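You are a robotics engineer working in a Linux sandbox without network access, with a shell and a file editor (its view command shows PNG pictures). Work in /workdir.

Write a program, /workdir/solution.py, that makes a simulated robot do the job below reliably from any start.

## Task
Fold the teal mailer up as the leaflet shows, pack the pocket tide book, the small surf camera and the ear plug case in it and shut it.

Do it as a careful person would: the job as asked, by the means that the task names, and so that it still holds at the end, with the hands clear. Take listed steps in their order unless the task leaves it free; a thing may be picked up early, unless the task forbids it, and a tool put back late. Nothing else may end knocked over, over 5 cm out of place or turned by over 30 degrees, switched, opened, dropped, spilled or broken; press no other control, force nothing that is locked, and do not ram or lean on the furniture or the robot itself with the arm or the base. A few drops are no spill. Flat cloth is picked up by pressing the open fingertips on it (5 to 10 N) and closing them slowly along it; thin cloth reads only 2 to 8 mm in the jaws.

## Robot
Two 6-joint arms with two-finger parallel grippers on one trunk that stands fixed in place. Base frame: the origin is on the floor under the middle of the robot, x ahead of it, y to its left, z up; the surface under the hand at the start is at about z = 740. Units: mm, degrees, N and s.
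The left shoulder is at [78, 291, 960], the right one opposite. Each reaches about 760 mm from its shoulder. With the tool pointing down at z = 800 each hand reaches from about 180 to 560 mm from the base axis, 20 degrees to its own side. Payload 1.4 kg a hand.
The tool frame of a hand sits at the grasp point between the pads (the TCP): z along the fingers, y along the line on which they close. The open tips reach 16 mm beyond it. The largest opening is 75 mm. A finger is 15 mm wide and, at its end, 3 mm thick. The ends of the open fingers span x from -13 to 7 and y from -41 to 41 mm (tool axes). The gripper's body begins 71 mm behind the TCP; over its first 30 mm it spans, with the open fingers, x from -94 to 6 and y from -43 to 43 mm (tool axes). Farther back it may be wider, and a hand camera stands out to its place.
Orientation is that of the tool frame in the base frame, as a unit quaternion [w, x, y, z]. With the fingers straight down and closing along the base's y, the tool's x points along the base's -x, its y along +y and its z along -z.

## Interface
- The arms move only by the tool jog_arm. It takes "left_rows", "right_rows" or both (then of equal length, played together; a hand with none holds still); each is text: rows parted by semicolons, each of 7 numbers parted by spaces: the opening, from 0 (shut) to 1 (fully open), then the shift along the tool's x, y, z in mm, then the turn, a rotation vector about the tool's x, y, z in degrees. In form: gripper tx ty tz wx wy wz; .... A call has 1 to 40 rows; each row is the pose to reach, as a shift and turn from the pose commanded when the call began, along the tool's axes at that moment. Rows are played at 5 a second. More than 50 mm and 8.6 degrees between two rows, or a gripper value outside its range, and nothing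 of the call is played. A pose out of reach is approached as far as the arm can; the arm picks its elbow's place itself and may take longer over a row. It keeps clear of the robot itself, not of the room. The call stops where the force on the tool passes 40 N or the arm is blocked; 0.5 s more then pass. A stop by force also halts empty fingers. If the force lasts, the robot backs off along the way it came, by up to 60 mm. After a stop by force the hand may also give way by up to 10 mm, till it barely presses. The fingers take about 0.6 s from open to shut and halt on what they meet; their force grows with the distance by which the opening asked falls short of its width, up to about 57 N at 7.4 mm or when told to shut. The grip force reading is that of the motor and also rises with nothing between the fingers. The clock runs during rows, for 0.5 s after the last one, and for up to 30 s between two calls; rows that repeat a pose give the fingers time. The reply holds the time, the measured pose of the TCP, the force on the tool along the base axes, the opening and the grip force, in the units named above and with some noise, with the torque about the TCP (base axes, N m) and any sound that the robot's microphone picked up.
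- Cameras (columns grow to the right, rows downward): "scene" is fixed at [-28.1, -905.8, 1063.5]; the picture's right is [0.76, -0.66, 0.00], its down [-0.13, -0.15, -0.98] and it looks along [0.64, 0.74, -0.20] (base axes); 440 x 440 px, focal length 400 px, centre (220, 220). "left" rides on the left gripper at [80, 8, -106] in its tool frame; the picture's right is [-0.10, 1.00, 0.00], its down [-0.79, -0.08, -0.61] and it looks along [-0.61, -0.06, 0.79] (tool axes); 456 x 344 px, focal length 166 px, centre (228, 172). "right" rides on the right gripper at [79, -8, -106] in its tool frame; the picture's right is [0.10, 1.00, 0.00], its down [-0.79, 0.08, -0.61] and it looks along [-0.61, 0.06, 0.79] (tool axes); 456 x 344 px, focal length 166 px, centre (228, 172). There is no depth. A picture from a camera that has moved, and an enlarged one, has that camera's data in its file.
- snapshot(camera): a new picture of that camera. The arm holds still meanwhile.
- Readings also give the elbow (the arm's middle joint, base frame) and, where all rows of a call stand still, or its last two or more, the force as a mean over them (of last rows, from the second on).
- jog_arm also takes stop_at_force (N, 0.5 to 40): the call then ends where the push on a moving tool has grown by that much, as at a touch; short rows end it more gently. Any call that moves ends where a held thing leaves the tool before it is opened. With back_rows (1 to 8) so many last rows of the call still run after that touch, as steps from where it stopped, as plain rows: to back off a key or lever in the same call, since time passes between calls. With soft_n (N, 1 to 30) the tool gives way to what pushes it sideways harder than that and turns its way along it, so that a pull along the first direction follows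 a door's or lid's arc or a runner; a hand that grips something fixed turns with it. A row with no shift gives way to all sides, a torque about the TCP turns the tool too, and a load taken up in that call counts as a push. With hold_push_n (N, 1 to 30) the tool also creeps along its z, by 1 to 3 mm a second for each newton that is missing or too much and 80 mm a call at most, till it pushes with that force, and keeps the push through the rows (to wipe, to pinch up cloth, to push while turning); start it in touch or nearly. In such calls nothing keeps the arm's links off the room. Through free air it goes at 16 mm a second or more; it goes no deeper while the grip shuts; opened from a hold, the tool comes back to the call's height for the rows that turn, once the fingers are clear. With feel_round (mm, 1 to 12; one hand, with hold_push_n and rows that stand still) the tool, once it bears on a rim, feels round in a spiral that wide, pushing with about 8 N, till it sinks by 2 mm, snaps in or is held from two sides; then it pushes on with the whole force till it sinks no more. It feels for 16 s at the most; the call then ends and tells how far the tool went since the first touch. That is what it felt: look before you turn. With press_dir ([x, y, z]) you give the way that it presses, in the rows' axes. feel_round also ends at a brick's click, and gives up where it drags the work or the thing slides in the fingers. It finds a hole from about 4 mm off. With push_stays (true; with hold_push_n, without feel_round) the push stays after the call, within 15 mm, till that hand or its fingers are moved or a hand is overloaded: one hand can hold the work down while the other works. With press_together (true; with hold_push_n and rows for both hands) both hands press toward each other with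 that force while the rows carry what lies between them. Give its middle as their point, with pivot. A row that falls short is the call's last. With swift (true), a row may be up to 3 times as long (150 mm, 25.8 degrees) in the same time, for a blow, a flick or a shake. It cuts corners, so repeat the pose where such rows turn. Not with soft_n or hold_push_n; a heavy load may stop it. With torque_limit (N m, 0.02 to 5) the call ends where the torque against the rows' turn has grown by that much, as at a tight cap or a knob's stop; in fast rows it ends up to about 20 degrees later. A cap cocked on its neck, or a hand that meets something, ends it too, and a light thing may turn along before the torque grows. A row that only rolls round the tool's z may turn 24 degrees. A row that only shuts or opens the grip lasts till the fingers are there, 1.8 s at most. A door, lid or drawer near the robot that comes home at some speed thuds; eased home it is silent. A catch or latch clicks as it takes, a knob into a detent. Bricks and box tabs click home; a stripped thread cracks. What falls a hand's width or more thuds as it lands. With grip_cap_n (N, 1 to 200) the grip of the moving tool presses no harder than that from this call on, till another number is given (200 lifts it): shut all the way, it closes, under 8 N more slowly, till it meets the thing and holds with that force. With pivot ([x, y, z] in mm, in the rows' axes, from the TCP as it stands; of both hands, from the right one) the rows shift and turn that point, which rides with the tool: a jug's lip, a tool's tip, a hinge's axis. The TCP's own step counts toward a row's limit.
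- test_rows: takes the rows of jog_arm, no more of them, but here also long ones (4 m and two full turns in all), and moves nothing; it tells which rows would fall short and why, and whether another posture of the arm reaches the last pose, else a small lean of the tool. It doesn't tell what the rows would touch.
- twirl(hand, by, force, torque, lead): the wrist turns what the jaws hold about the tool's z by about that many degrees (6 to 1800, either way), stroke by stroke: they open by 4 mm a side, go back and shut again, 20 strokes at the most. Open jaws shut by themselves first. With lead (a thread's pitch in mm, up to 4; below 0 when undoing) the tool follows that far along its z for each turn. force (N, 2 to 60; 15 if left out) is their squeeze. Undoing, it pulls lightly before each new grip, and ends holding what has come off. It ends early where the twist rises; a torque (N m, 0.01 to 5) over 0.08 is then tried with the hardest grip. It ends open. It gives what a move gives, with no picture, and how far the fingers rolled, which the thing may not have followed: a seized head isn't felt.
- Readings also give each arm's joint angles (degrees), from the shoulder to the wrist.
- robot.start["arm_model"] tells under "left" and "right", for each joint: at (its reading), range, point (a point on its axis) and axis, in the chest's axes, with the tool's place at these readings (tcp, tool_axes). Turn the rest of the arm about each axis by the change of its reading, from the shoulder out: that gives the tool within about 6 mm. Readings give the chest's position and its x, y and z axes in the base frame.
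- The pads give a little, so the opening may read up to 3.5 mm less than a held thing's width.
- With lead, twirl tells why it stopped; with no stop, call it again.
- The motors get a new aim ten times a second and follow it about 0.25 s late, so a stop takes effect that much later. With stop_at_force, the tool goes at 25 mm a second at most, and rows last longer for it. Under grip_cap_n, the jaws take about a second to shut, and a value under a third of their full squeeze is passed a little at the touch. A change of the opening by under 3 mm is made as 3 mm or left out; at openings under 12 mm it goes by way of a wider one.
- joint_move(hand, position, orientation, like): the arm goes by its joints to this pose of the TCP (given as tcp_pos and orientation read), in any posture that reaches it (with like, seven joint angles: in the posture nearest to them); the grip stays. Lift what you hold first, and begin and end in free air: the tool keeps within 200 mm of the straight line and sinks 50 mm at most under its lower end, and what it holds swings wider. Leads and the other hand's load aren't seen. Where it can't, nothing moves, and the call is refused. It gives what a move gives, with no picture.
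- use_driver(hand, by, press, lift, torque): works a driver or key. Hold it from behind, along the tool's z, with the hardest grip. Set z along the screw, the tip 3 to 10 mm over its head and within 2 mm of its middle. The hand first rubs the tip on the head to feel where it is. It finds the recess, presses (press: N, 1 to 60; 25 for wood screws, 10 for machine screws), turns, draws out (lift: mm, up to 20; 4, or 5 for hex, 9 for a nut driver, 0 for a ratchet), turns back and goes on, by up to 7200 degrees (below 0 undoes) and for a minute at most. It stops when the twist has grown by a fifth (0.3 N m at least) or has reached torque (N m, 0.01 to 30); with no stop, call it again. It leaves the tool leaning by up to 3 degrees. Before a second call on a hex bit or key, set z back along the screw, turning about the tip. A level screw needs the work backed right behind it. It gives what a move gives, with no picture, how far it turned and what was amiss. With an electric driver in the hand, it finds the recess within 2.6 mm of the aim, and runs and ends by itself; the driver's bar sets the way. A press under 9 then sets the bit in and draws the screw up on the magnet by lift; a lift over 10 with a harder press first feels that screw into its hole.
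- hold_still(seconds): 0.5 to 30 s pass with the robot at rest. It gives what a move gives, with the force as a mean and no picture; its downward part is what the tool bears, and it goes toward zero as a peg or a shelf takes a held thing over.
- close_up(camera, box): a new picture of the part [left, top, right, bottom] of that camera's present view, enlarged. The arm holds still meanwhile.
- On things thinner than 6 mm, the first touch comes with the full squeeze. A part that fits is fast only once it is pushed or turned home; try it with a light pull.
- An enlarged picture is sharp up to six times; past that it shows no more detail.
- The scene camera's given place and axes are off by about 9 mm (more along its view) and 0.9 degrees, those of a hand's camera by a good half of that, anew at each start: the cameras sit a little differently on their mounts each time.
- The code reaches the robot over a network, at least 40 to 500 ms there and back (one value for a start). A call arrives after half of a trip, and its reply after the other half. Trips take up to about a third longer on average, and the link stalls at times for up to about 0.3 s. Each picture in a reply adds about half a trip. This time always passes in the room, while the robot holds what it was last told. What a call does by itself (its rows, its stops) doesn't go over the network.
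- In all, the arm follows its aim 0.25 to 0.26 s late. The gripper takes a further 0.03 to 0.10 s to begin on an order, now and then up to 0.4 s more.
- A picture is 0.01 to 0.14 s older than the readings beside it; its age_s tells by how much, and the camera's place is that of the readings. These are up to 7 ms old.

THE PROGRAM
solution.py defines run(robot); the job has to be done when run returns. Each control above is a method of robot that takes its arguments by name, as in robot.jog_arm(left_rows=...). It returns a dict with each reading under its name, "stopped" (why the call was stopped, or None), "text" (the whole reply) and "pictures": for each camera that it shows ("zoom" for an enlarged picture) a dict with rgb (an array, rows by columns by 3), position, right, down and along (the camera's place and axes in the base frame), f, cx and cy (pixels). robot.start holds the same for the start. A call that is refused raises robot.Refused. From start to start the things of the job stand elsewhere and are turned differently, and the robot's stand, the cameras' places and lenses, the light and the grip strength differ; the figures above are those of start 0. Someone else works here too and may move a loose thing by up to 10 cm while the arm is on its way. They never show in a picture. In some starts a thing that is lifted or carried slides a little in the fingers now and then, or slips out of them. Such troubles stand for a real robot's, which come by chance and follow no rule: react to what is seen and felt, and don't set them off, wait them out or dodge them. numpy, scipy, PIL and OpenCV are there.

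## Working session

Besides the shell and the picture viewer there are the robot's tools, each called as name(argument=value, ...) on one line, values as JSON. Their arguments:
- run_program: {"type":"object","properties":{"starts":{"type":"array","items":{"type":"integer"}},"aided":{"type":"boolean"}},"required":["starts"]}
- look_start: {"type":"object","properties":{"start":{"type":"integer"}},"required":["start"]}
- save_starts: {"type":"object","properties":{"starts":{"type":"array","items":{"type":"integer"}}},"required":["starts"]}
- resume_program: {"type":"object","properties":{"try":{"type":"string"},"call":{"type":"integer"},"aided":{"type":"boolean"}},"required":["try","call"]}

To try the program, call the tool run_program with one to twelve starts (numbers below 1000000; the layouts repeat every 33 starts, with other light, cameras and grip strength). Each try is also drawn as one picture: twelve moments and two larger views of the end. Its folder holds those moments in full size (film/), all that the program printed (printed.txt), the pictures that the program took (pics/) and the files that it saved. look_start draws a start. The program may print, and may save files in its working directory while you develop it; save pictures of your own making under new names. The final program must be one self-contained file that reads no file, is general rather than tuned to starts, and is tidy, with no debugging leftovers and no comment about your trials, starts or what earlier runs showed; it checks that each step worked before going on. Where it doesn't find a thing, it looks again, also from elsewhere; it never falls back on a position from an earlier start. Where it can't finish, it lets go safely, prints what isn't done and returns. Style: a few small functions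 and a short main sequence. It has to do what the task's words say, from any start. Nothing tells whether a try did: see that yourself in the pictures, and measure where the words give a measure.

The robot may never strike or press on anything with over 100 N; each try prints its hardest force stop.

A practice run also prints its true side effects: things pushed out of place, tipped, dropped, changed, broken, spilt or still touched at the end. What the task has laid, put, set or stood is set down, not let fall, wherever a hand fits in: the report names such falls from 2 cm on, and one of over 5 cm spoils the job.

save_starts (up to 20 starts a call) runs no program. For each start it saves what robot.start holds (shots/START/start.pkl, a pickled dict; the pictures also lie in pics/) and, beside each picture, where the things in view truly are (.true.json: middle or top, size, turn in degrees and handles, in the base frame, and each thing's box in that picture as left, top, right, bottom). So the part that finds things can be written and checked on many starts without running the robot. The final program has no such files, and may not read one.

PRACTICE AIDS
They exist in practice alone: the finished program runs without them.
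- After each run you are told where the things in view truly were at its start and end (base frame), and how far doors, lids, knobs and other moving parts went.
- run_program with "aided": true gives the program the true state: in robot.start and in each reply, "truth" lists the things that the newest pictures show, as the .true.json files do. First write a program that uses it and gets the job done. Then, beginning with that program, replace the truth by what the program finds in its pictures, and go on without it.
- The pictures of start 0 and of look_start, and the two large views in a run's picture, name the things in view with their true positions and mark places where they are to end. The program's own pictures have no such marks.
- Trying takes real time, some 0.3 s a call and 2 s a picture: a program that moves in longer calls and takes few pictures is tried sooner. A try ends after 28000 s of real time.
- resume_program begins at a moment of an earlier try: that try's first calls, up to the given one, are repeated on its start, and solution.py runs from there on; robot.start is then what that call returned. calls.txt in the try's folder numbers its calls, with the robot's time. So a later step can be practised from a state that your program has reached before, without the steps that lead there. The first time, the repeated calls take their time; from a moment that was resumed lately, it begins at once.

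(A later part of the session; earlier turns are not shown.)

```bash
cd /workdir/dev; cat core.py; cat lid.py
```

```text
import copy
import re

import numpy as np
import cv2
from scipy.optimize import least_squares
from scipy.spatial.transform import Rotation

TABLE = 740.0
X, Y, Z = np.eye(3)
FLIP = np.diag([-1.0, 1.0, -1.0])
TIP = np.array([2.0, 0.0, 16.0])                      # middle of the fingers' ends, tool frame
LOW = np.array([-148, -88, 2, -88, 2, -118.0])
HIGH = np.array([173, 118, 175, 88, 178, 118.0])
STIFFNESS = np.array([80, 80, 80, 10, 10, 10.0])      # N m / rad
FRICTION = np.array([0.27, 0.95, 0.55, 0.45, 0.6, 0.45])  # degrees by which a moving joint trails
HULL = np.array([(0, 0, 0)] + [(x, y, z) for x in (-96, 4) for y in (-43, 43) for z in (-87, -180)]
                + [(100, y, z) for y in (-25, 25) for z in (-105, -150)])  # corners of the hand and its camera


class Trouble(Exception):
    """A step did not work."""


# ---------------------------------------------------------------- geometry

def vec(*values):
    return np.array(values, float)


def unit(v):
    return v / np.linalg.norm(v)


def turn(rotvec):
    """Rotation matrix of a rotation vector in degrees."""
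    return cv2.Rodrigues(np.radians(np.asarray(rotvec, float)))[0]


def turn_of(R):
    return np.degrees(Rotation.from_matrix(R).as_rotvec())


def pose(R=np.eye(3), p=(0, 0, 0)):
    T = np.eye(4)
    T[:3, :3], T[:3, 3] = R, p
    return T


def small(x):
    """Pose of a shift and a rotation vector."""
    return pose(turn(x[3:6]), x[:3])


def inv(T):
    return pose(T[:3, :3].T, -T[:3, :3].T @ T[:3, 3])


def apply(T, points):
    return np.asarray(points, float) @ T[:3, :3].T + T[:3, 3]


def yaw_of(T):
    return np.degrees(np.arctan2(T[1, 0], T[0, 0]))


def wrap(degrees):
    return (degrees + 180) % 360 - 180


def on_table(x, y, yaw):
    return pose(turn(yaw * Z), (x, y, TABLE))


def forward(side, q):
    """Pose of the fingers' ends, and the joints' points and axes."""
    R, p = np.eye(3), vec(60, 300 * side, 960)
    points, axes = [], []
    for axis, angle, link in zip((-side * Z, Y, Y, Y, side * X, side * Z), q - vec(0, 0, 90, 90, 90, 0),
                                 ((20, 0, 0), (0, 0, 264), (245, 0, 60), (0, 0, -74), (0, 0, 0), (-44, 0, -166.3))):
        points.append(p)
        axes.append(R @ axis)
        R = R @ turn(axis * angle)
        p = p + R @ link
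    return pose(R @ FLIP, p + R @ FLIP @ TIP), np.array(points), np.array(axes)


def inverse(side, T):
    """Joint angles for a pose of the fingers' ends; NaN where it is too far."""
    w = apply(T, -TIP - (44, 0, 166.3)) - (60, 300 * side, 960)
    swing = np.arctan2(w[1], w[0])
    pitch, tilt, roll = Rotation.from_matrix(turn(-np.degrees(swing) * Z) @ T[:3, :3] @ FLIP).as_euler("YXZ")
    r, z = np.hypot(w[0], w[1]) - 20 + 74 * np.sin(pitch), w[2] + 74 * np.cos(pitch)
    span, upper, fore = np.hypot(r, z), 264, np.hypot(245, 60)
    if not 100 < span < upper + fore:
        return np.full(6, np.nan)
    shoulder = np.arctan2(r, z) - np.arccos((upper ** 2 + span ** 2 - fore ** 2) / (2 * upper * span))
    elbow = np.pi - np.arccos((upper ** 2 + fore ** 2 - span ** 2) / (2 * upper * fore)) + np.arctan2(60, 245)
    return np.degrees([-side * swing, shoulder, elbow, pitch - shoulder - elbow + np.pi,
                       side * tilt + np.pi / 2, side * roll])


def between(A, B, share):
    R = A[:3, :3] @ turn(share * turn_of(A[:3, :3].T @ B[:3, :3]))
    return pose(R, A[:3, 3] + share * (B[:3, 3] - A[:3, 3]))


# ---------------------------------------------------------------- arms

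class Arm:
    """One arm, moved in true coordinates: its calibration, friction and give are allowed for."""

    def __init__(self, robot, name):
        self.robot, self.name, self.side = robot, name, 1 if name == "left" else -1
        self.errors = np.zeros(18)          # joint offsets, base shift and turn, camera turn, hand shift
        self.stated = self.lens = None      # the camera's pose in the frame of the fingers' ends, as told and as found
        self.read(robot.start)
        self.sent = self.sensed
        self.aim, self.opening = self.at, self.width
        self.force, self.drag = np.zeros(3), np.zeros(6)
        self.carrying = False
        self.bearing = np.zeros(3)          # where on the hand the force acts

    def read(self, reply):
        w, x, y, z = reply[self.name + "_orientation"]
        self.sensed = pose(Rotation.from_quat([x, y, z, w]).as_matrix(), reply[self.name + "_tcp_pos"]) @ pose(p=TIP)
        self.q = inverse(self.side, self.sensed)
        self.width = reply[self.name + "_grip_width"]

    def true_pose(self, q, errors):
        return self.mount(errors) @ forward(self.side, q + errors[:6])[0] @ pose(p=errors[15:])

    def mount(self, errors):
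        foot = pose(p=(60, 300 * self.side, 900))
        return foot @ small(errors[6:12]) @ inv(foot)

    @property
    def at(self):
        return self.true_pose(self.q, self.errors)

    def camera(self, q):
        return self.true_pose(q, self.errors) @ pose(turn(self.errors[12:15])) @ self.lens

    def joints(self, T):
        return inverse(self.side, inv(self.mount(self.errors)) @ T @ pose(p=-self.errors[15:])) - self.errors[:6]

    def reaches(self, T, elbow=32):
        q, hull = self.joints(T), apply(T, HULL)
        on_body = (hull[:, 0] < 185) & (hull[:, 2] < 860) & (np.abs(hull[:, 1]) < 470)
        return bool(np.all((q > LOW + 5) & (q < HIGH - 5)) and q[2] > elbow and not on_body.any())

    def within(self, T):
        """The pose, tilted about the fingers' ends as far as the arm needs to get there."""
        across = unit(np.cross(Z, T[:3, 3] - (60, 300 * self.side, 0)))
        for angle in sorted(range(-40, 41, 2), key=abs):
            for axis in (T[:3, 1], across):
                tilted = pose(turn(angle * axis) @ T[:3, :3], T[:3, 3])
                if self.reaches(tilted):
                    return tilted
        raise Trouble(f"the {self.name} hand cannot reach {T[:3, 3].round()}")

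    def command(self, T, force, before):
        """The pose to command so that the fingers' ends come to T and push with this force."""
        q = self.joints(T)
        if np.isnan(q).any():
            raise Trouble(f"the {self.name} hand cannot reach {T[:3, 3].round()}")
        self.drag = np.clip(self.drag + np.nan_to_num(q - self.joints(before)) / 0.25, -1, 1)
        tool, points, axes = forward(self.side, q)
        torque = np.cross(axes, apply(tool, self.bearing) - points) @ force / 1000
        return forward(self.side, q + np.degrees(torque / STIFFNESS) + FRICTION * self.drag)[0]

    def plan(self, way, speed):
        """Commanded poses and openings, row by row, along way points (pose, opening, force)."""
        rows = []
        for point in way:
            T, opening, force = (tuple(point) + (None, None))[:3] if isinstance(point, tuple) else (point, None, None)
            opening = self.opening if opening is None else opening
            force = np.zeros(3) if force is None else np.asarray(force, float)
            T, A, F, before = self.within(T), self.aim, self.force, self.aim
            travel = np.linalg.norm(T[:3, 3] - A[:3, 3] + (force - F) * (2, 2, 1.2))
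            twist = np.linalg.norm(turn_of(A[:3, :3].T @ T[:3, :3]))
            count = int(np.ceil(max(travel / (speed / 5), twist / (speed / 12), (twist + 1.4 * np.linalg.norm(force - F)) / 5, 1)))
            for k in range(1, count + 1):
                step = between(A, T, k / count)
                rows.append((self.command(step, F + (force - F) * k / count, before), opening))
                before = step
            self.aim, self.opening, self.force = T, opening, force
        return rows

    def text(self, rows):
        back = inv(self.sent @ pose(p=-TIP))
        steps = [(back @ T @ pose(p=-TIP), opening) for T, opening in rows]
        return "; ".join(" ".join(f"{v:.3f}" for v in (min(opening / 75, 1), *T[:3, 3], *turn_of(T[:3, :3])))
                         for T, opening in steps)

    def move(self, *way, speed=120, rest=1, **options):
        return play({self: self.plan(way, speed)}, rest, **options)

    def follow(self, *way, speed=60, limit=3):
        """Push along way points (pose, opening, force) one by one, adding the force that the hand's lag calls for."""
        extra = np.zeros(3)
        for T, opening, force in way:
            self.move((T, opening, force + extra), speed=speed)
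            _, points, axes = forward(self.side, self.q)
            levers = np.cross(axes, self.sensed[:3, 3] - points)
            extra = extra + 0.6 * np.linalg.solve(levers.T / STIFFNESS @ levers / 1000, (self.aim - self.at)[:3, 3])
            extra *= limit / max(np.linalg.norm(extra), limit)

    def jump(self, T, settle=1.2):
        """Go by the joints, through free air; this also puts the commanded pose beyond doubt."""
        self.force, self.drag = np.zeros(3), np.zeros(6)
        T = self.within(T)
        q = self.joints(T)
        sent = forward(self.side, q)[0]
        x, y, z, w = Rotation.from_matrix(sent[:3, :3]).as_quat()
        reply = self.robot.joint_move(hand=self.name, position=apply(sent, -TIP).tolist(), orientation=[w, x, y, z],
                                      like=np.insert(q, 2, 0).tolist())
        self.sent, self.aim = sent, T
        self.wait(settle)
        if reply["stopped"]:
            self.give_up_aim()
            raise Trouble(reply["stopped"])

    def wait(self, seconds):
        reply = self.robot.hold_still(seconds=seconds)
        self.read(reply)
        watch(reply, [self])

    def relax(self):
        """Stop pushing: command the pose that the hand has."""
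        self.aim, self.force, self.bearing = self.at, np.zeros(3), np.zeros(3)
        play({self: [(between(self.sent, self.sensed, k / 5), self.opening) for k in range(1, 6)]}, 0)

    def give_up_aim(self):
        """After a stop, the robot's commanded pose is the measured one."""
        self.sent, self.aim, self.force = self.sensed, self.at, np.zeros(3)


def play(plans, rest=1, may_stop=False, **options):
    """Play the planned rows of one or both arms together; a stop is trouble unless it is allowed for."""
    count = max(len(rows) for rows in plans.values()) + rest
    plans = {arm: rows + rows[-1:] * (count - len(rows)) for arm, rows in plans.items()}
    first = next(iter(plans))
    both = (first, first.other)
    for _ in range(20):
        reply = first.robot.jog_arm(**{arm.name + "_rows": arm.text(rows[:40]) for arm, rows in plans.items()}, **options)
        for arm in both:
            arm.read(reply)
        stop = reply["stopped"] or ""
        if "left the tool" in stop and not first.carrying:      # the card sprang out of the jaws: go on from there
            done = min(int(re.search(r"row (\d+)", stop)[1]), len(plans[first])) - 1
            left = len(plans[first]) - done
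            for arm in both:
                rows = plans[arm][done:] if arm in plans else [(arm.sent, arm.opening)] * left
                arm.sent = arm.sensed
                plans[arm] = [(between(arm.sent, rows[0][0], share), rows[0][1]) for share in (0.25, 0.5, 0.75)] + rows
        elif stop or "out of reach" in reply["text"]:
            for arm in both if stop else plans:
                arm.give_up_aim()
            if may_stop:
                watch(reply, list(plans))
                return reply
            raise Trouble(stop or re.search(r"\w+ hand out of reach.*", reply["text"])[0]) from watch(reply, list(plans))
        else:
            for arm, rows in plans.items():
                arm.sent, plans[arm] = rows[:40][-1][0], rows[40:]
        watch(reply, list(plans))
        if not plans[first]:
            return reply
    raise Trouble("a move was stopped again and again")


def both_arms(robot):
    left, right = Arm(robot, "left"), Arm(robot, "right")
    left.other, right.other = right, left
    return left, right


# ---------------------------------------------------------------- the lid

HINGE = vec(54.8, 0, 64.4)      # of the lid, in a station's frame


def forward_by(angle):
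    """The direction of a flap that stood upright and is folded toward the front by the angle."""
    return turn(-angle * Y) @ Z


def hold_wall(arm, station, force=12):
    """Grip the side wall near its front end and press the mailer down by it."""
    T = station.hand(arm, (-24, arm.side * 87.4, 38), 0, 50)
    arm.jump(raised(T, 70))
    arm.move((raised(T, 45), 34), rest=0)
    arm.move((T, 34), (T, 0), speed=60, rest=3)
    arm.move((T, 0, -force * Z), speed=30)


def release_wall(arm):
    arm.move(raised(arm.aim, 0), speed=40, rest=0)
    arm.move((arm.aim, 34), rest=2)
    lift(arm)


def fold_tuck(arm, station):
    """Take the tuck flap between the jaws and turn it about its crease."""
    def at(angle, opening, force=0, out=0):
        crease = station.frame @ pose(turn(-angle * Y), HINGE + 104.7 * Z)
        return crease @ pose(slanted(arm.side, 50, 0, 90), (0, arm.side * 40, 22)) @ pose(p=-out * Z), opening, station.way(force * X)

    arm.jump(at(0, 0, 0, 90)[0])
    arm.move(at(0, 50, 0, 70), at(0, 50), rest=0)
    arm.move(at(0, 0), rest=3)
    arm.move(*[at(angle, 0, 3) for angle in range(10, 81, 10)], speed=100)
    arm.wait(8)
    arm.move(*[at(angle, 0) for angle in range(70, 39, -10)], speed=100)
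    arm.move(at(40, 50), rest=2)
    arm.move(at(40, 50, 0, 80), rest=0)


def fold_wing(arm, station, peak):
    def at(angle, force):
        c, s = np.cos(np.radians(angle)), np.sin(np.radians(angle))
        along, push = vec(-s, arm.side * c, 0), vec(-c, -arm.side * s, 0)
        late = np.clip((angle - 85) / 60, 0, 1)
        slant = (62 - 4 * late, 4 + 6 * late, 0, 45 * late * arm.side)
        root = vec(HINGE[0] - 1.5 * force * c, arm.side * 79.6, 106)
        return station.hand(arm, root + 40 * along - 5 * push, *slant), 0, station.way(force * push)

    start = station.hand(arm, (HINGE[0] + 30, arm.side * 120, 106), 62, 4)
    arm.jump(raised(backed(start, 70), 10))
    arm.move((backed(start, 50), 0), start, at(-5, 0), rest=0)
    arm.follow(*[at(angle, 2.5) for angle in np.linspace(10, peak, 8)], speed=80)
    arm.wait(8)
    arm.move(*[at(angle, 0) for angle in (140, 115, 90, 65)], backed(at(65, 0)[0], 60), speed=110, rest=0)


def shut_lid(arm, station):
    """With one finger on the tuck flap and one behind the lid, lead the flap in behind the front wall."""
    def jaws(front, opening, pitch, force):
        R = turn(-pitch * Y) @ slanted(arm.side, 20, 0, 90)
        return station.frame @ pose(R, front + opening / 2 * forward_by(pitch - 90)), opening, station.way(force)

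    def wedging(lid, tuck, pitch, clear, force):
        front = HINGE + 104.7 * forward_by(lid) + 42 * forward_by(lid + tuck) + 2 * forward_by(lid + tuck - 90)
        out = forward_by(lid - 90)
        return jaws(front, min((clear + 1.5 - (front - HINGE) @ out) / (forward_by(pitch - 90) @ out), 72), pitch, force)

    def pressing(lid, opening, pitch, push):
        rear = HINGE + 72 * forward_by(lid) + 2 * forward_by(lid - 90)
        return jaws(rear - opening * forward_by(pitch - 90), opening, pitch, push * forward_by(lid + 90))

    first = wedging(0, 15, 10, 40, 0 * Z)
    arm.jump(raised(first[0], 25))
    arm.move((raised(first[0], 20), 72), first, rest=0)
    arm.follow(*[wedging(*step[:4], step[4] * vec(0.35, 0, -1)) for step in (
        (0, 35, 10, 30, 0), (2, 50, 10, 30, 1.5), (3, 65, 8, 20, 2.5), (4, 80, 6, 8, 3), (5, 95, 2, 0, 3.5), (6, 110, -2, 0, 3.8),
        (8, 124, -5, 0, 3.8), (8, 124, -5, 0, 3.8))], speed=50)
    for lid in (18, 30, 42, 54, 66):
        arm.move(wedging(lid, 124, lid - 17, 0, 1.5 * forward_by(lid + 90) - 1.5 * forward_by(lid)), speed=50)
    arm.move(*[pressing(*step) for step in ((67, 52, 25, 2.5), (68, 72, 20, 2.5), (80, 72, 20, 4), (90, 72, 20, 5), (90, 72, 20, 9))], speed=40)
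    arm.wait(4)
    arm.move(raised(arm.aim, 10), speed=30)
    arm.move(raised(arm.aim, 70), speed=60)
```

```bash
cd /workdir/dev; cat main.py; cat model.py
```

```text
# ---------------------------------------------------------------- the job

class Job:
    """The arms and what is known of the things on the table."""

    def __init__(self, robot):
        self.robot, self.arms = robot, both_arms(robot)
        self.mailer, self.edge, self.wood, self.places = None, None, None, {}
        self.coming, self.height, self.tries = {}, 0, 0

    def expect(self, angles, height=0):
        """Note which creases the step at hand changes, and to what; give the frame to work in."""
        self.coming, self.height = angles, height
        return Station(self.mailer)

    def enough(self, angle):
        """The angle that a fold must have; a little less will do after two tries."""
        return angle - 5 * (self.tries > 1)

    def see(self):
        """Look at the mailer with both hands' cameras, and measure its place and the creases at hand."""
        views = []
        for arm in self.arms:
            park(arm.other)
            arm.jump(viewpoint(arm, self.mailer, self.height))
            views.append(look(arm, UPPER if self.coming or self.mailer["back"] > 45 else WHOLE))
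        park(self.arms[1])
        self.mailer = compare(self, views, fit_mailer(views, self.mailer, self.coming))
        return self.mailer

    def withdraw(self):
        """Set down what is carried, let go and bring both hands clear, whatever stops a single move."""
        for arm in 2 * sorted(self.arms, key=lambda arm: -arm.at[2, 2]):
            self.attempt(arm.relax)
            held, arm.carrying = arm.carrying and arm.width > 30, False
            if held:
                self.attempt(arm.move, raised(arm.at, TABLE + 5 - arm.at[2, 3]), speed=25, stop_at_force=12)
            if arm.at[2, 3] < TABLE + 225:
                opening = min(arm.width + 14, 75) if arm.width > 1.5 else 0
                self.attempt(arm.move, (arm.at, opening), rest=3, grip_cap_n=200)
                for back, up in ((12, 0), (28, 40), (20, 60)):
                    self.attempt(arm.move, (raised(backed(arm.at, back), up), opening), speed=60, rest=0)
            self.attempt(park, arm)

    def attempt(self, action, *details, **options):
        """What an action gives, or None where it ran into trouble."""
        try:
            return action(*details, **options)
        except (Trouble, self.robot.Refused) as trouble:
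            note("TROUBLE", getattr(action, "__name__", ""), trouble)

    def achieve(self, what, step, *details):
        """Repeat a step, from a safe state, till it tells that it worked."""
        self.coming, self.height = {}, 0
        for self.tries in range(5):
            worked = self.attempt(step, self, *details)
            if worked:
                return note("OK", what, "t%.0f" % _LAST["t"])
            note("AGAIN", what)
            if worked is None:
                self.withdraw()
                if self.mailer:
                    self.attempt(self.see)
        raise Trouble(what)


def look_round(job):
    job.mailer, views = survey(job.arms)
    job.wood = wood_colour(views)
    job.edge = table_edge(views, job.wood)
    job.places = {name: spot(name, views, job.edge, job.wood) for name in SIZES}
    surveyed(job)
    return True


def find(job, name, packing=False):
    """The arm for a thing, and its grasp as seen from just above it (None where it cannot be had so)."""
    place = job.places[name]
    for _ in range(6):
        if place is None:
            place = spot(name, [view for arm in job.arms for view in overview(arm)], job.edge, job.wood)
            if place is None:
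                continue
        arm = job.arms[0 if place[1] > 40 else 1]
        T, width = grasp(arm, name, place, packing) if len(place) == 3 else (None, 0)
        if arm.width < 70:
            arm.move((arm.aim, 75), rest=3)
        above = gripping(arm, vec(*place[:2], TABLE + 15), np.degrees(np.arctan2(place[1] - 300 * arm.side, place[0] - 60)), 5)
        before, place = place, locate(name, hover(arm, above if T is None else T), place, job.wood)
        job.places[name] = place
        if place is not None and len(before) == 3 and np.linalg.norm(place[:2] - before[:2]) < 15:
            item_truth(job, name, place)
            return arm, *grasp(arm, name, place, packing)
    raise Trouble(f"the {name} was not found")


def waiting_place(job, arm, name):
    """A free place at the side, from which the thing can be packed later."""
    others = [place[:2] for other, place in job.places.items() if other != name and place is not None]
    x = max(job.edge + 90, 345)
    for place in [(x + ahead, aside) for aside in ((560, 650) if arm.side > 0 else (-340, -420)) for ahead in (0, 100)]:
        if all(np.linalg.norm(vec(*place) - other) > 92 for other in others):
            return vec(*place, 90 if name == "camera" else 0)
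    raise Trouble(f"there is no room for the {name}")


def set_aside(job, name, anyway=False):
    """Take a thing out of the space that folding needs."""
    if not anyway and job.places[name] is not None and not -315 < job.places[name][1] < 535:
        return True
    arm, T, width = find(job, name)
    if T is None:
        raise Trouble(f"the {name} is out of reach")
    goal, place = waiting_place(job, arm, name), job.places[name]
    hand = np.degrees(np.arctan2(T[1, 1], T[0, 1])) - 90
    job.places[name] = None
    take(arm, name, T, width)
    down = on_table(*goal[:2], (90 if width == 40 else 0) - hand) @ inv(on_table(*place[:2], 0)) @ T
    arm.move(raised(T, 30), raised(down, 30), speed=150)
    set_down(arm, down)
    job.places[name] = goal
    park(arm)
    return True


def bring_blank(job):
    """Slide the flat blank, stroke by stroke, to where it is folded, lid to the left."""
    ahead = max(job.edge - 248, 0)
    goal, turning = vec(400 + ahead, 80 - 0.6 * ahead, 0), vec(405 + ahead, 135 - ahead, 0)
    for _ in range(6):
        mailer = job.see()
        place = vec(mailer["x"], mailer["y"], wrap(mailer["yaw"]))
        if np.all(np.abs(place - goal) < (18, 25, 8)):
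            return True
        corners, places = stroke(job.arms, place, goal if abs(place[2]) < 30 else turning, job.edge)
        if corners is None:
            return np.all(np.abs(place - goal) < (40, 70, 20))
        note("stroke", place, places[-1])
        slide(job.arms, corners, places, job.edge)
        job.mailer = Mailer(*places[-1])
    return False


def loosen_front(job):
    if job.mailer["front"] < 11:
        break_front(*job.arms, job.expect({"front": 18}))
    return job.see()["front"] >= 11


def raise_back(job):
    if job.mailer["back"] < 78:
        fold_back(*job.arms, job.expect({"back": 86}), job.mailer["back"])
        job.mailer = job.mailer.but({("back ear", 1): -15, ("back ear", -1): -15})
    return job.see()["back"] >= 78


def raise_front(job):
    if job.mailer["front"] < job.enough(80):
        fold_front(*job.arms[::-1], job.expect({"front": 86, "back": 84}), 13 + 3 * job.tries)
    return job.see()["front"] >= job.enough(80)


def face_front(job):
    """Turn the mailer so that its front wall faces the robot."""
    goal = Mailer(max(job.edge + 112, 432), 95, -90)
    job.expect({"front": 86, "back": 86})
    set_mailer(job.arms[0], job.mailer, goal.frame)
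    job.mailer = job.mailer.but({name: goal[name] for name in ("x", "y", "yaw")})
    mailer = job.see()
    return np.linalg.norm((mailer.frame - goal.frame)[:2, 3]) < 30 and abs(wrap(mailer["yaw"] + 90)) < 8


def fold_ears(job, arm):
    """Fold the two ears on the arm's side in, and set the walls upright again."""
    ears = [("front ear", -arm.side), ("back ear", -arm.side)]
    station = job.expect({**dict.fromkeys(ears, 90), "front": 84, "back": 88})
    hold_floor(arm.other, station)
    for end, ear in zip((-1, 1), ears):
        if job.mailer[ear] < job.enough(87):
            fold_ear(arm, station, end, 155 + 4 * end + 3 * job.tries)
        erect(arm, station, end)
    park(arm)
    release_floor(arm.other, station)
    mailer = job.see()
    return min(mailer[ear] for ear in ears) >= job.enough(87) and min(mailer["front"], mailer["back"]) >= job.enough(81)


def raise_outer(job, arm):
    outer = ("outer", -arm.side)
    station = job.expect({outer: 33, "back": job.mailer["back"]})
    if job.mailer[outer] < 20:
        hold_floor(arm.other, station)
        raise_side(arm, station)
        park(arm)
        release_floor(arm.other, station)
    return job.see()[outer] >= 20


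def roll_inner(job, arm):
    """Fold a side wall's inner half down over the ears, till its tabs hold it."""
    wall = [(part, -arm.side) for part in ("outer", "top", "inner")]
    station = job.expect({**dict.fromkeys(wall, 90), "back": 89})
    if job.mailer[wall[0]] < 84:
        hold_floor(arm.other, station)
        roll_wall(arm, station)
        release_floor(arm.other, station)
        if not job.attempt(lock_wall, arm, station):
            hold_floor(arm.other, station)      # a loose wall clings to the jaws
            arm.move((arm.at, 75), rest=3, grip_cap_n=200)
            raise Trouble("the tabs did not click")
        job.mailer = job.mailer.but({"front": 89})
        if job.see()[wall[0]] < 84:
            return False
    job.mailer = job.mailer.but(dict.fromkeys(wall + [(ear, -arm.side) for ear in ("front ear", "back ear")], 90))
    return True


def pack(job, name):
    arm, T, width = find(job, name, packing=True)
    if T is None:
        set_aside(job, name, anyway=True)
        return False
    job.places[name] = None
    take(arm, name, T, width)
    stow(arm, Station(job.mailer), name)
    job.see()
    item_truth(job, name, None)
    return True


def fold_flaps(job, arm):
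    """Fold the lid's wing on the arm's side, and the tuck flap if it is still straight."""
    wing = ("wing", -arm.side)
    station = job.expect({"lid": 0, "tuck": 40, wing: 95}, 130)
    hold_wall(arm.other, station)
    if job.mailer["tuck"] < 28:
        fold_tuck(arm, station)
    if job.mailer[wing] < job.enough(89):
        fold_wing(arm, station, 160 + 4 * job.tries)
    park(arm)
    release_wall(arm.other)
    mailer = job.see()
    return mailer[wing] >= job.enough(89) and mailer["tuck"] >= 28


def shut(job):
    shut_lid(job.arms[0], job.expect({"lid": 90, "tuck": 90}))
    return job.see()["lid"] > 85


def steps(job):
    left, right = job.arms
    yield "finding the mailer", look_round
    for name in sorted(SIZES, key=lambda name: 0 if job.places[name] is None else -abs(job.places[name][1])):
        yield f"setting the {name} aside", set_aside, name
    yield "placing the blank", bring_blank
    yield "loosening the front wall", loosen_front
    yield "raising the back wall", raise_back
    yield "raising the front wall", raise_front
    yield "turning the mailer", face_front
    for what, step, arms in (("ears", fold_ears, (left, right)), ("outer wall", raise_outer, (right, left)), ("inner wall", roll_inner, (left, right))):
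        for arm in arms:
            yield f"folding the {arm.name} {what}", step, arm
    for name in SIZES:
        yield f"packing the {name}", pack, name
    for arm in (left, right):
        yield f"folding the lid's {arm.name} wing", fold_flaps, arm
    yield "shutting the lid", shut


def run(robot):
    job = Job(robot)
    try:
        for step in staged(job, steps(job)):
            job.achieve(*step)
    except Trouble as trouble:
        job.withdraw()
        print(f"Not done: {trouble}, and the steps after it.")
# ---------------------------------------------------------------- the mailer

BOARD = 2.8


def box(x0, x1, y0, y1):
    return [(x0, y0), (x1, y0), (x1, y1), (x0, y1)]


def panels():
    """Each panel's parent, a point on its crease, the way it extends from there, and its outline.

    The mailer's frame lies under the middle of its floor: x to its right, y toward the lid."""
    tuck = [(75, 221.7), (75, 258), (72, 269), (65, 276), (55, 279)]
    table = {"floor": (None, (0, 0), X, box(-90.7, 90.7, -54, 54)),
             "front": ("floor", (0, -54), -Y, box(-87.4, 87.4, -117, -54)),
             "back": ("floor", (0, 54), Y, box(-87.4, 87.4, 54, 117)),
             "lid": ("back", (0, 117), Y, box(-80.5, 80.5, 117, 221.7)),
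             "tuck": ("lid", (0, 221.7), Y, tuck + [(-x, y) for x, y in tuck[::-1]])}
    ear = vec((87.4, 57.5), (133, 57.5), (136, 60), (136, 100), (111, 113.5), (87.4, 115))
    wing = vec((80, 118), (92, 121), (105, 130), (118, 144), (131, 163), (131, 196), (80, 213))
    inner = vec((160.5, -51), (222.5, -49), (222.5, 49), (160.5, 51))
    for s in (1, -1):
        for name, parent, crease, shape in (("front ear", "front", 87.4, ear * (1, -1)), ("back ear", "back", 87.4, ear),
                                            ("wing", "lid", 79.6, wing), ("outer", "floor", 90.7, box(90.7, 153.8, -56, 56)),
                                            ("top", ("outer", s), 153.8, box(153.8, 160.5, -52, 52)),
                                            ("inner", ("top", s), 160.5, inner)):
            table[name, s] = (parent, (s * crease, 0), s * X, np.asarray(shape) * (s, 1))
    return {name: (parent, vec(*at, BOARD / 2), way, np.c_[shape, np.full(len(shape), BOARD / 2)])
            for name, (parent, at, way, shape) in table.items()}


PANELS = panels()
CREASES = [name for name in PANELS if name != "floor"]


class Mailer:
    """Where the mailer lies and how far each crease is folded."""

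    def __init__(self, x, y, yaw):
        self.state = {"x": x, "y": y, "yaw": yaw, **{name: 0.0 for name in CREASES}}

    def __getitem__(self, name):
        return self.state[name]

    def but(self, changes):
        other = Mailer(0, 0, 0)
        other.state = {**self.state, **changes}
        return other

    @property
    def frame(self):
        return on_table(self["x"], self["y"], self["yaw"])

    def poses(self):
        """For each panel, the pose that takes its points on the flat blank to where they are now."""
        poses = {"floor": self.frame}
        for name in CREASES:
            parent, at, way, _ = PANELS[name]
            R = turn(self[name] * vec(way[1], -way[0], 0))
            poses[name] = poses[parent] @ pose(R, at - R @ at)
        return poses

    def shapes(self):
        return {name: apply(T, PANELS[name][3]) for name, T in self.poses().items()}


def rim_points(step=6):
    """Points along the edges of all panels: their panel, place, and the way out of the panel."""
    owners, points, outs = [], [], []
    for index, (_, _, _, shape) in enumerate(PANELS.values()):
        for a, b in zip(shape, np.roll(shape, -1, 0)):
            count, out = int(np.linalg.norm(b - a) / step), unit(np.cross(b - a, Z))
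            for k in range(count):
                owners.append(index)
                points.append(a + (b - a) * (k + 0.5) / count)
                outs.append(out * np.sign(out @ (a - shape.mean(0))))
    return np.array(owners), np.array(points), np.array(outs)


RIM_OWNER, RIM, RIM_OUT = rim_points()


def rim(mailer, points=RIM):
    """Where these points, one for each of the rim's, are on the folded mailer."""
    T = np.array(list(mailer.poses().values()))[RIM_OWNER]
    return np.einsum("nij,...nj->...ni", T[:, :3, :3], points) + T[:, :3, 3]
```

```bash
cd /workdir/dev; cat fold.py; cat items.py
```

```text
# ---------------------------------------------------------------- folding

class Station:
    """A frame under the middle of the mailer's floor, with its axes about those of the robot."""

    def __init__(self, mailer):
        self.frame = mailer.frame @ pose(turn(-90 * round(mailer["yaw"] / 90) * Z))

    def hand(self, arm, at, lean=0, pitch=0, roll=0, yaw=0):
        return self.frame @ pose(turn(yaw * Z) @ slanted(arm.side, lean, pitch, roll), at)

    def way(self, direction):
        return self.frame[:3, :3] @ direction

    def shifted(self, by):
        other = copy.copy(self)
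        other.frame = self.frame @ pose(p=by)
        return other


def raised(T, height):
    return pose(p=height * Z) @ T


def ray(side, angle):
    """The direction of a flap that lay out to this side and is folded up by the angle."""
    return vec(0, side * np.cos(np.radians(angle)), np.sin(np.radians(angle)))


def press(arm, T, force, opening=0):
    """Come down on the board or the table, gently, and push on it."""
    arm.move((raised(T, 10), opening), rest=0)
    play({arm: arm.plan([(T, opening, -2 * Z)], 18) + arm.plan([(T, opening, force * Z), (T, opening, force)], 40)})
    note('  touch', arm.name, force[2], '%.1f' % (apply(arm.at, [(x, y * (opening / 2 + 2), 0) for x in (-5, 4.5) for y in (1, -1)])[:, 2].min() - TABLE))


def touch(arm, T, force, opening=0, above=60):
    arm.jump(raised(T, above))
    press(arm, T, force, opening)


def lift(arm, height=70):
    arm.move(raised(arm.aim, 10), raised(arm.aim, height), speed=100, rest=0)


def get_under(arm, station, x, edge, opening=30):
    """Push the outer finger against a flat flap's edge, and twist its corner in under it."""
    arm.bearing, push = vec(0, arm.side * opening / 2, 0), station.way(-7.5 * arm.side * Y)

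    def pad(y, z, lean=12, pitch=-4, yaw=-6):
        return station.hand(arm, (x, arm.side * y, z), lean, pitch, 0, arm.side * yaw) @ pose(p=-arm.bearing)

    touch(arm, pad(edge + 9, 1), -5 * Z, opening, 40)
    felt = apply(arm.at, arm.bearing)[2] - TABLE
    arm.move((pad(edge, felt - 4), opening, push - 3 * Z), speed=30)
    arm.move(*[(pad(edge, felt - 2, *slant), opening, push + 2 * Z) for slant in ((), (22, 27, 0), (45, 28, 15))], speed=55)
    arm.move((pad(edge - 15, felt + 6, 48, 10, 5), opening, Z), speed=60)


def sweep(arm, station, x, crease, path, opening=0, lean=50, speed=80):
    """Take the outer finger's end along (angle, radius, force) about a crease."""
    arm.bearing = vec(0, arm.side * opening / 2, 0)
    arm.move(*[(station.hand(arm, (x, arm.side * crease, BOARD / 2) + radius * ray(arm.side, angle), lean) @ pose(p=-arm.bearing),
                opening, station.way(force * ray(arm.side, angle + 90))) for angle, radius, force in path], speed=speed)


def backed(T, distance):
    return T @ pose(p=-distance * Z)


def hold_floor(arm, station, force=14):
    """Press on the floor between the standing walls."""
    T = station.hand(arm, (-10, arm.side * 12, 4), 16, 25)
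    arm.jump(station.hand(arm, (-70, arm.side * 190, 150), 22, 25))
    arm.move((raised(T, 100), 0), (raised(T, 40), 0), speed=160, rest=0)
    press(arm, T, -force * Z)


def break_front(arm, holder, station):
    """Hold the front wall down and lift the rest of the blank, so that the wall then stands off the table."""
    touch(holder, station.hand(holder, (0, -72, 4), 58), vec(0, 1, -15))
    get_under(arm, station, 0, 279)
    sweep(arm, station, 0, -54, [(a, 313, 1) for a in range(8, 57, 4)], 30, speed=100)
    arm.wait(2)
    sweep(arm, station, 0, -54, [(a, 313, 0) for a in (48, 40, 32, 24)], 30, speed=100)
    lift(holder)
    sweep(arm, station, 0, -54, [(16, 313, 0), (8, 315, 0), (4, 322, 0), (4, 360, 0)], 30)
    lift(arm)
    park(holder)


def fold_back(arm, holder, station, angle):
    """Raise the lid and with it the back wall, and bend that far enough past square that it stays up."""
    touch(holder, station.hand(holder, (0, -25, 4), 58), vec(0, 1, -15))
    if angle < 12:
        get_under(arm, station, 0, 279)
        sweep(arm, station, 0, 54, [(a, 205, 1.5) for a in range(10, 51, 5)], 30)
        sweep(arm, station, 0, 54, [(35, 207, 0), (20, 210, 0), (12, 250, 0)], 30)
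    else:
        arm.jump(station.hand(arm, (0, 310, 90), 50))
    sweep(arm, station, 0, 54, [(12, 250, 0), (12, 250, 0), (10, 200, 0)])
    sweep(arm, station, 0, 54, [(a, 200, 1.5) for a in range(20, 81, 10)] + [(80, 150, 2), (80, 100, 3), (85, 55, 4)]
          + [(a, 52, 5) for a in range(95, 166, 10)])
    arm.wait(10)
    sweep(arm, station, 0, 54, [(a, 52, 0) for a in (150, 120, 90, 60)] + [(45, 150, 0)])
    lift(holder)
    park(arm)


def fold_front(arm, holder, station, depth):
    """Raise the front wall in the same way, while the other hand reaches over the lid to hold the floor."""
    over = [station.hand(holder, (-110, 170, 255), 0, 25), station.hand(holder, (-110, -10, 255), 0, 25),
            station.hand(holder, (-90, -10, 120), 0, 22), station.hand(holder, (-45, 9, 64), 0, 22)]
    holder.jump(over[0])
    holder.move((over[1], 0), *over[2:], speed=160)
    press(holder, station.hand(holder, (-45, 15, 4), 3, 22), vec(0, -2.5, -13))
    arm.jump(station.hand(arm, (30, -170, 70), 50))
    sweep(arm, station, 30, 54, [(6, 100, 0), (5, 80, 0)])
    sweep(arm, station, 30, 54, [(7, 60, 0), (12, 52, 1)], speed=30)
    sweep(arm, station, 30, 54, [(a, 50, 4) for a in range(20, 101, 10)])
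    sweep(arm, station, 30, 54, [(a, a / 5 + 30, 5) for a in (110, 120, 130, 140)], 0, 60, 35)
    down = station.way(vec(0, 2, -6))
    arm.move((arm.aim, 0, down))        # from here on the push itself holds the mailer down
    holder.move(raised(holder.aim, 10), *over[:1:-1], speed=80)
    arm.move((pose(p=station.way(vec(0, 7, -depth))) @ arm.aim, 0, down), speed=20)
    arm.wait(10)
    sweep(arm, station, 30, 54, [(a, 56, 0) for a in (140, 120, 90, 60)] + [(45, 120, 0)], 0, 60)
    park(arm)
    holder.move(*over[1::-1], speed=160)


def set_mailer(arm, mailer, goal):
    """Take the front wall between the jaws, set it upright and bring the mailer to the goal."""
    held = pose(turn((90 - 90 * arm.side) * Z) @ slanted(arm.side, 0, 10), (-25 * arm.side, -55, 38))
    grip = mailer.frame @ held
    arm.jump(raised(grip, 215) @ pose(turn(-12 * Y)))
    arm.move((raised(grip, 60), 50), speed=160, rest=0)
    arm.move((grip, 50), speed=80)
    arm.move((grip, 0), rest=3)
    arm.move(*[between(mailer.frame, goal, share) @ held for share in np.linspace(0, 1, 10)], rest=3)
    arm.move((arm.at, 30), rest=2)
    arm.move(raised(arm.aim, 70), pose(slanted(arm.side, 20, 20), apply(goal, (-150 * arm.side, -90, 170))), rest=0)


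def fold_ear(arm, station, end, peak):
    """Push an ear of the front (end -1) or back (end 1) wall in, far enough past square that it stays."""
    def at(angle, force):
        c, s = np.cos(np.radians(angle)), np.sin(np.radians(angle))
        along, push = vec(-end * s, arm.side * c, 0), vec(-end * c, -arm.side * s, 0)
        late = np.clip((angle - 95) / 60, 0, 1)
        slant = (60 - 10 * late, 10, 0, 45 * late * arm.side) if end > 0 else (60, np.clip(angle / 6, 0, 14))
        return station.hand(arm, vec(end * 54, arm.side * 87.4, np.interp(angle, (0, 90, 150), (21, 30, 24))) + 36 * along - 5 * push, *slant), 0, station.way(force * push)

    arm.bearing = np.zeros(3)
    start = station.hand(arm, (end * 54 + (42 if end > 0 else -30), arm.side * 128, 24), 60)
    arm.jump(raised(backed(start, 70), 30))
    arm.move((backed(start, 50), 0), start, rest=0)
    arm.move(*[at(angle, 1.5) for angle in range(-10, 91, 20)], speed=80)
    arm.move(*[at(angle, 2) for angle in np.linspace(100, peak, 6)], speed=80)
    arm.wait(8)
    arm.move(*[at(angle, 0) for angle in (140, 115, 90, 65)], backed(at(65, 0)[0], 60), speed=110, rest=0)


def release_floor(arm, station):
    lift(arm, 100)
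    arm.move(station.hand(arm, (-70, arm.side * 190, 150), 22, 25), speed=200, rest=0)


def erect(arm, station, end):
    """Push the front (end -1) or back (end 1) wall upright from outside."""
    def at(x):
        return station.hand(arm, (end * x, arm.side * 72, 45), 60, -6 if end > 0 else 18)

    start = at(115 if end > 0 else 88)
    arm.jump(raised(backed(start, 90), 20))
    arm.move((backed(start, 70), 0), start, rest=0)
    arm.move((at(56), 0, station.way(-1.5 * end * X)), speed=50, rest=15)
    arm.move(start, backed(start, 90), rest=0)


def raise_side(arm, station):
    """Fold an outer side wall up against the ears."""
    get_under(arm, station, 0, 222.5)
    sweep(arm, station, 0, 90.7, [(a, 118, 1.5) for a in range(15, 91, 5)], 30, 54)
    sweep(arm, station, 0, 90.7, [(a, 120, 0) for a in (70, 50, 35)] + [(25, 130, 0), (20, 175, 0)], 30, 54, 120)


def roll_wall(arm, station):
    """Push a raised side wall upright and fold its inner half over till it points into the box."""
    side = arm.side

    def pushing(centre, radius, angle, force, lean, pitch=25, opening=0, x=-8):
        at = vec(x, side * centre[0], centre[1]) + radius * ray(side, angle)
        T = station.hand(arm, at, lean, pitch) @ pose(p=side * opening / 2 * Y)
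        return T, opening, station.way(force * ray(side, angle + 90))

    arm.bearing = np.zeros(3)
    arm.jump(pushing((90.7, 1.4), 190, 25, 0, 50, 10)[0])
    arm.move(pushing((90.7, 1.4), 170, 18, 0, 50, 8), pushing((90.7, 1.4), 110, 20, 0, 50, 8), rest=0)
    arm.move(*[pushing((90.7, 1.4), 110, a, 1.5, 50, min(a / 2.5, 25)) for a in range(30, 91, 10)], speed=80)
    arm.bearing = vec(0, side * 15, 0)
    arm.move(*[pushing((90.7, 64.5), 46, a, 2.5, 50 - (a - 90) / 3, 25 + (a - 90) / 3, min(a - 80, 66), -8 + 0.6 * (a - 90))
               for a in range(100, 151, 10)], speed=60)
    arm.move(*[pushing((88, 66), 44, a, 3, 22, 45, 66, 28) for a in range(160, 181, 10)], speed=60)


def lock_wall(arm, station):
    """Close the jaws round a side wall, and press on its top with the palm till the tabs click into the floor."""
    def jaws(inner, opening, z, force, lean=0):
        T = station.hand(arm, (30, arm.side * inner, z), lean, 45) @ pose(p=arm.side * opening / 2 * Y)
        return T, opening, -force * Z

    arm.move(jaws(44, 62, 60, 3, 10), jaws(45, 54, 52, 3), speed=40)
    arm.move(jaws(47, 50, 40, 3), jaws(54, 42, 32, 3), speed=30)
    arm.move(jaws(63, 32, 28, 2), jaws(72, 21, 26, 1), speed=20)
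    arm.bearing, pushed = vec(4, 0, -80), station.shifted(6 * X)
    for tries in range(4):
        if tries:       # an ear is in the way where its wall leans out
            arm.move(jaws(72, 21, 24, 1), speed=20, rest=3, grip_cap_n=200)
            for end in ((-1, 1), (1, -1))[tries % 2]:
                erect(arm.other, pushed, end)
        heard = arm.move(jaws(87.4, 0, 22, 0), speed=20, rest=5, grip_cap_n=200)["text"]
        heard += arm.move(jaws(87.4, 0, 22, 0), rest=2, grip_cap_n=7)["text"]
        heard += arm.move(jaws(87.4, 0, 15, 8), jaws(87.4, 0, 14, 23), speed=18, rest=4, may_stop=True)["text"]
        arm.move(jaws(87.4, 0, 16, 2), speed=40)
        if "click" in heard:
            arm.move((arm.at, 30), rest=3, grip_cap_n=200)
            arm.bearing = np.zeros(3)
            lift(arm, 80)
            return True
# ---------------------------------------------------------------- the things to pack

SIZES = {"book": (80, 52, 16), "case": (46, 46, 18), "camera": (58, 40, 24)}
# width in the jaws, the hand's pitch and lean, and where it goes down in the mailer and is slid to
PACKING = {"book": (52, 32, 10, (2, -34), (5, -43)),
           "case": (46, 42, 0, (18, 28), (29, 28)),
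           "camera": (58, 18, 0, (-23, 24), (-21, 24))}


def has_colour(name, rgb, wood):
    """Which pixels have a thing's colour, judged beside that of the table."""
    red, green, blue = np.moveaxis(np.nan_to_num(rgb / wood, nan=1), -1, 0)
    if name == "book":
        return (green < 0.62 * red) & (red > 0.25)
    if name == "case":
        return (blue < 0.55 * green) & (green > 0.7 * red) & (red > 0.3)
    return (red < 0.33) & (green < 0.42) & (green < 2 * red + 0.06)


def spot(name, views, edge, wood):
    """Roughly where a thing lies, or None."""
    step = 3
    colour = table_map(views, lambda rgb: has_colour(name, rgb, wood) * 1.0, TABLE + 12, step)
    bare = table_map(views, lambda rgb: (is_wood(rgb, wood) | (tealness(rgb) > 0.1)) * 1.0, TABLE, step)
    radius = np.hypot(*np.mgrid[-24:25, -24:25]) * step
    disc, ring = [cv2.filter2D(layer, -1, (mask / mask.sum()).astype(np.float32))
                  for layer, mask in ((colour, radius < 22), (bare, (radius > 52) & (radius < 70)))]
    x, y = np.meshgrid(100 + step * np.arange(len(disc)), step * np.arange(disc.shape[1]) - 700, indexing="ij")
    score = disc * np.clip((ring - 0.45) / 0.2, 0, 1) * (x > edge) * (y > -620) * (np.hypot(x - 60, np.abs(y) - 300) < 720)
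    note('  spot', name, '%.2f' % score.max())
    return vec(x.flat[score.argmax()], y.flat[score.argmax()]) if score.max() > 0.1 else None


def locate(name, view, near, wood, floor=TABLE):
    """A thing's place (x, y, yaw) by the outline of its colour near a point, or None."""
    length, width, height = SIZES[name]
    mask = cv2.morphologyEx(has_colour(name, view.rgb, wood).astype(np.uint8), cv2.MORPH_OPEN, np.ones((2, 2)))
    count, labels, stats, middles = cv2.connectedComponentsWithStats(cv2.morphologyEx(mask, cv2.MORPH_CLOSE, np.ones((9, 9))))
    fits = []
    for index in np.argsort(-stats[1:, 4])[:4] + 1:
        middle = view.on_plane(middles[index], floor + height)
        if np.linalg.norm(middle[:2] - near[:2]) > 130:
            continue
        around = np.radians(np.arange(0, 360, 12))
        ways = np.c_[np.cos(around), np.sin(around)]
        shape = ways * 23 if name == "case" else vec(*box(-length / 2, length / 2, -width / 2, width / 2))
        corners = [(*corner, z) for corner in shape for z in (floor - TABLE, floor - TABLE + height)]
        found = (np.argwhere(labels == index)[:, ::-1] @ ways.T).max(0) + 0.5
        scale = np.linalg.norm(view.at[:3, 3] - middle) / view.f
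        for yaw in (0, 45, 90, 135):
            fit = least_squares(lambda place: ((view.pixels(apply(on_table(*place), corners)) @ ways.T).max(0) - found) * scale,
                                (*middle[:2], yaw), loss="soft_l1", max_nfev=25)
            fits.append((np.abs(fit.fun).mean(), *fit.x))
    note("  located", name, vec(*min(fits)) if fits else None)
    return vec(*min(fits)[1:]) if fits and min(fits)[0] < 4 else None


def gripping(arm, point, yaw, pitch, lean=0):
    """The pose with the pads' middle a little above a point."""
    return pose(turn(yaw * Z) @ slanted(arm.side, lean, pitch), point + 9 * Z) @ pose(p=(1, 0, 5))


def grasp(arm, name, place, packing=False):
    """A pose from which the jaws close on a thing, and the thing's width in them; for packing, as it must be held then."""
    x, y, yaw = place
    away = np.degrees(np.arctan2(y - 300 * arm.side, x - 60))
    holds = {"book": [(yaw + by, 52) for by in (0, 180)], "case": [(away + by, 46) for by in (0, 45, -45, 90, -90)],
             "camera": [(yaw + by, 58 if by % 180 else 40) for by in ((90, 270) if packing else (0, 90, 180, 270))]}[name]
    holds.sort(key=lambda hold: abs(wrap(hold[0] - away)))
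    for skew, lean in [(0, 0)] + ([] if packing else [(skew, lean) for skew in (0, 12, -12, 24, -24) for lean in (0, 8, -8)]):
        for pitch in [PACKING[name][1]] if packing else (0, 10, -10, 20, -20, 30, 38, 45):
            for yaw, width in holds:
                T = gripping(arm, vec(x, y, TABLE + abs(lean) / 3), yaw + skew, pitch, lean)
                if arm.reaches(T) and arm.reaches(raised(T, 35)):
                    return T, width
    return None, 0


def hover(arm, T):
    """Look at a pose from a little way back along the fingers."""
    arm.jump(backed(T, 75))
    return look(arm, (114, 20, 342, 192))


def take(arm, name, T, width):
    arm.move((backed(T, 20), 75), speed=80, rest=0)
    arm.move(T, (T, 0), speed=40, rest=4)
    if abs(arm.width - width) > 7:
        raise Trouble(f"the {name} was not between the jaws")
    arm.carrying = True
    arm.move(raised(T, 10), speed=40, rest=0)


def set_down(arm, T):
    arm.move(raised(T, 5), speed=60, rest=0)
    arm.move(T, speed=18)
    arm.carrying = False
    arm.move((T, 75), rest=3)
    lift(arm)


def stow(arm, station, name):
    """Carry the held thing into the mailer and set it down at its place."""
    width, pitch, lean, first, last = PACKING[name]

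    def at(place, z):
        return station.frame @ gripping(arm, vec(*place, BOARD + z + width / 2 * np.sin(np.radians(lean))), 0, pitch, arm.side * lean)

    arm.move(raised(arm.aim, 22), speed=60, rest=0)
    arm.move(at((-40, arm.side * 190), 30), at((-30, arm.side * 170), 80), at(first, 80), speed=150)
    arm.move(at(first, 6), speed=60, rest=0)
    arm.move(at(first, 1), at(last, 0), speed=18)
    arm.carrying = False
    arm.move((at(last, 0), width + 8), rest=3)
    arm.move(at(last, 30), speed=50, rest=0)
    arm.move(at(first, 85), at((-50, arm.side * 170), 110), speed=150, rest=0)
```

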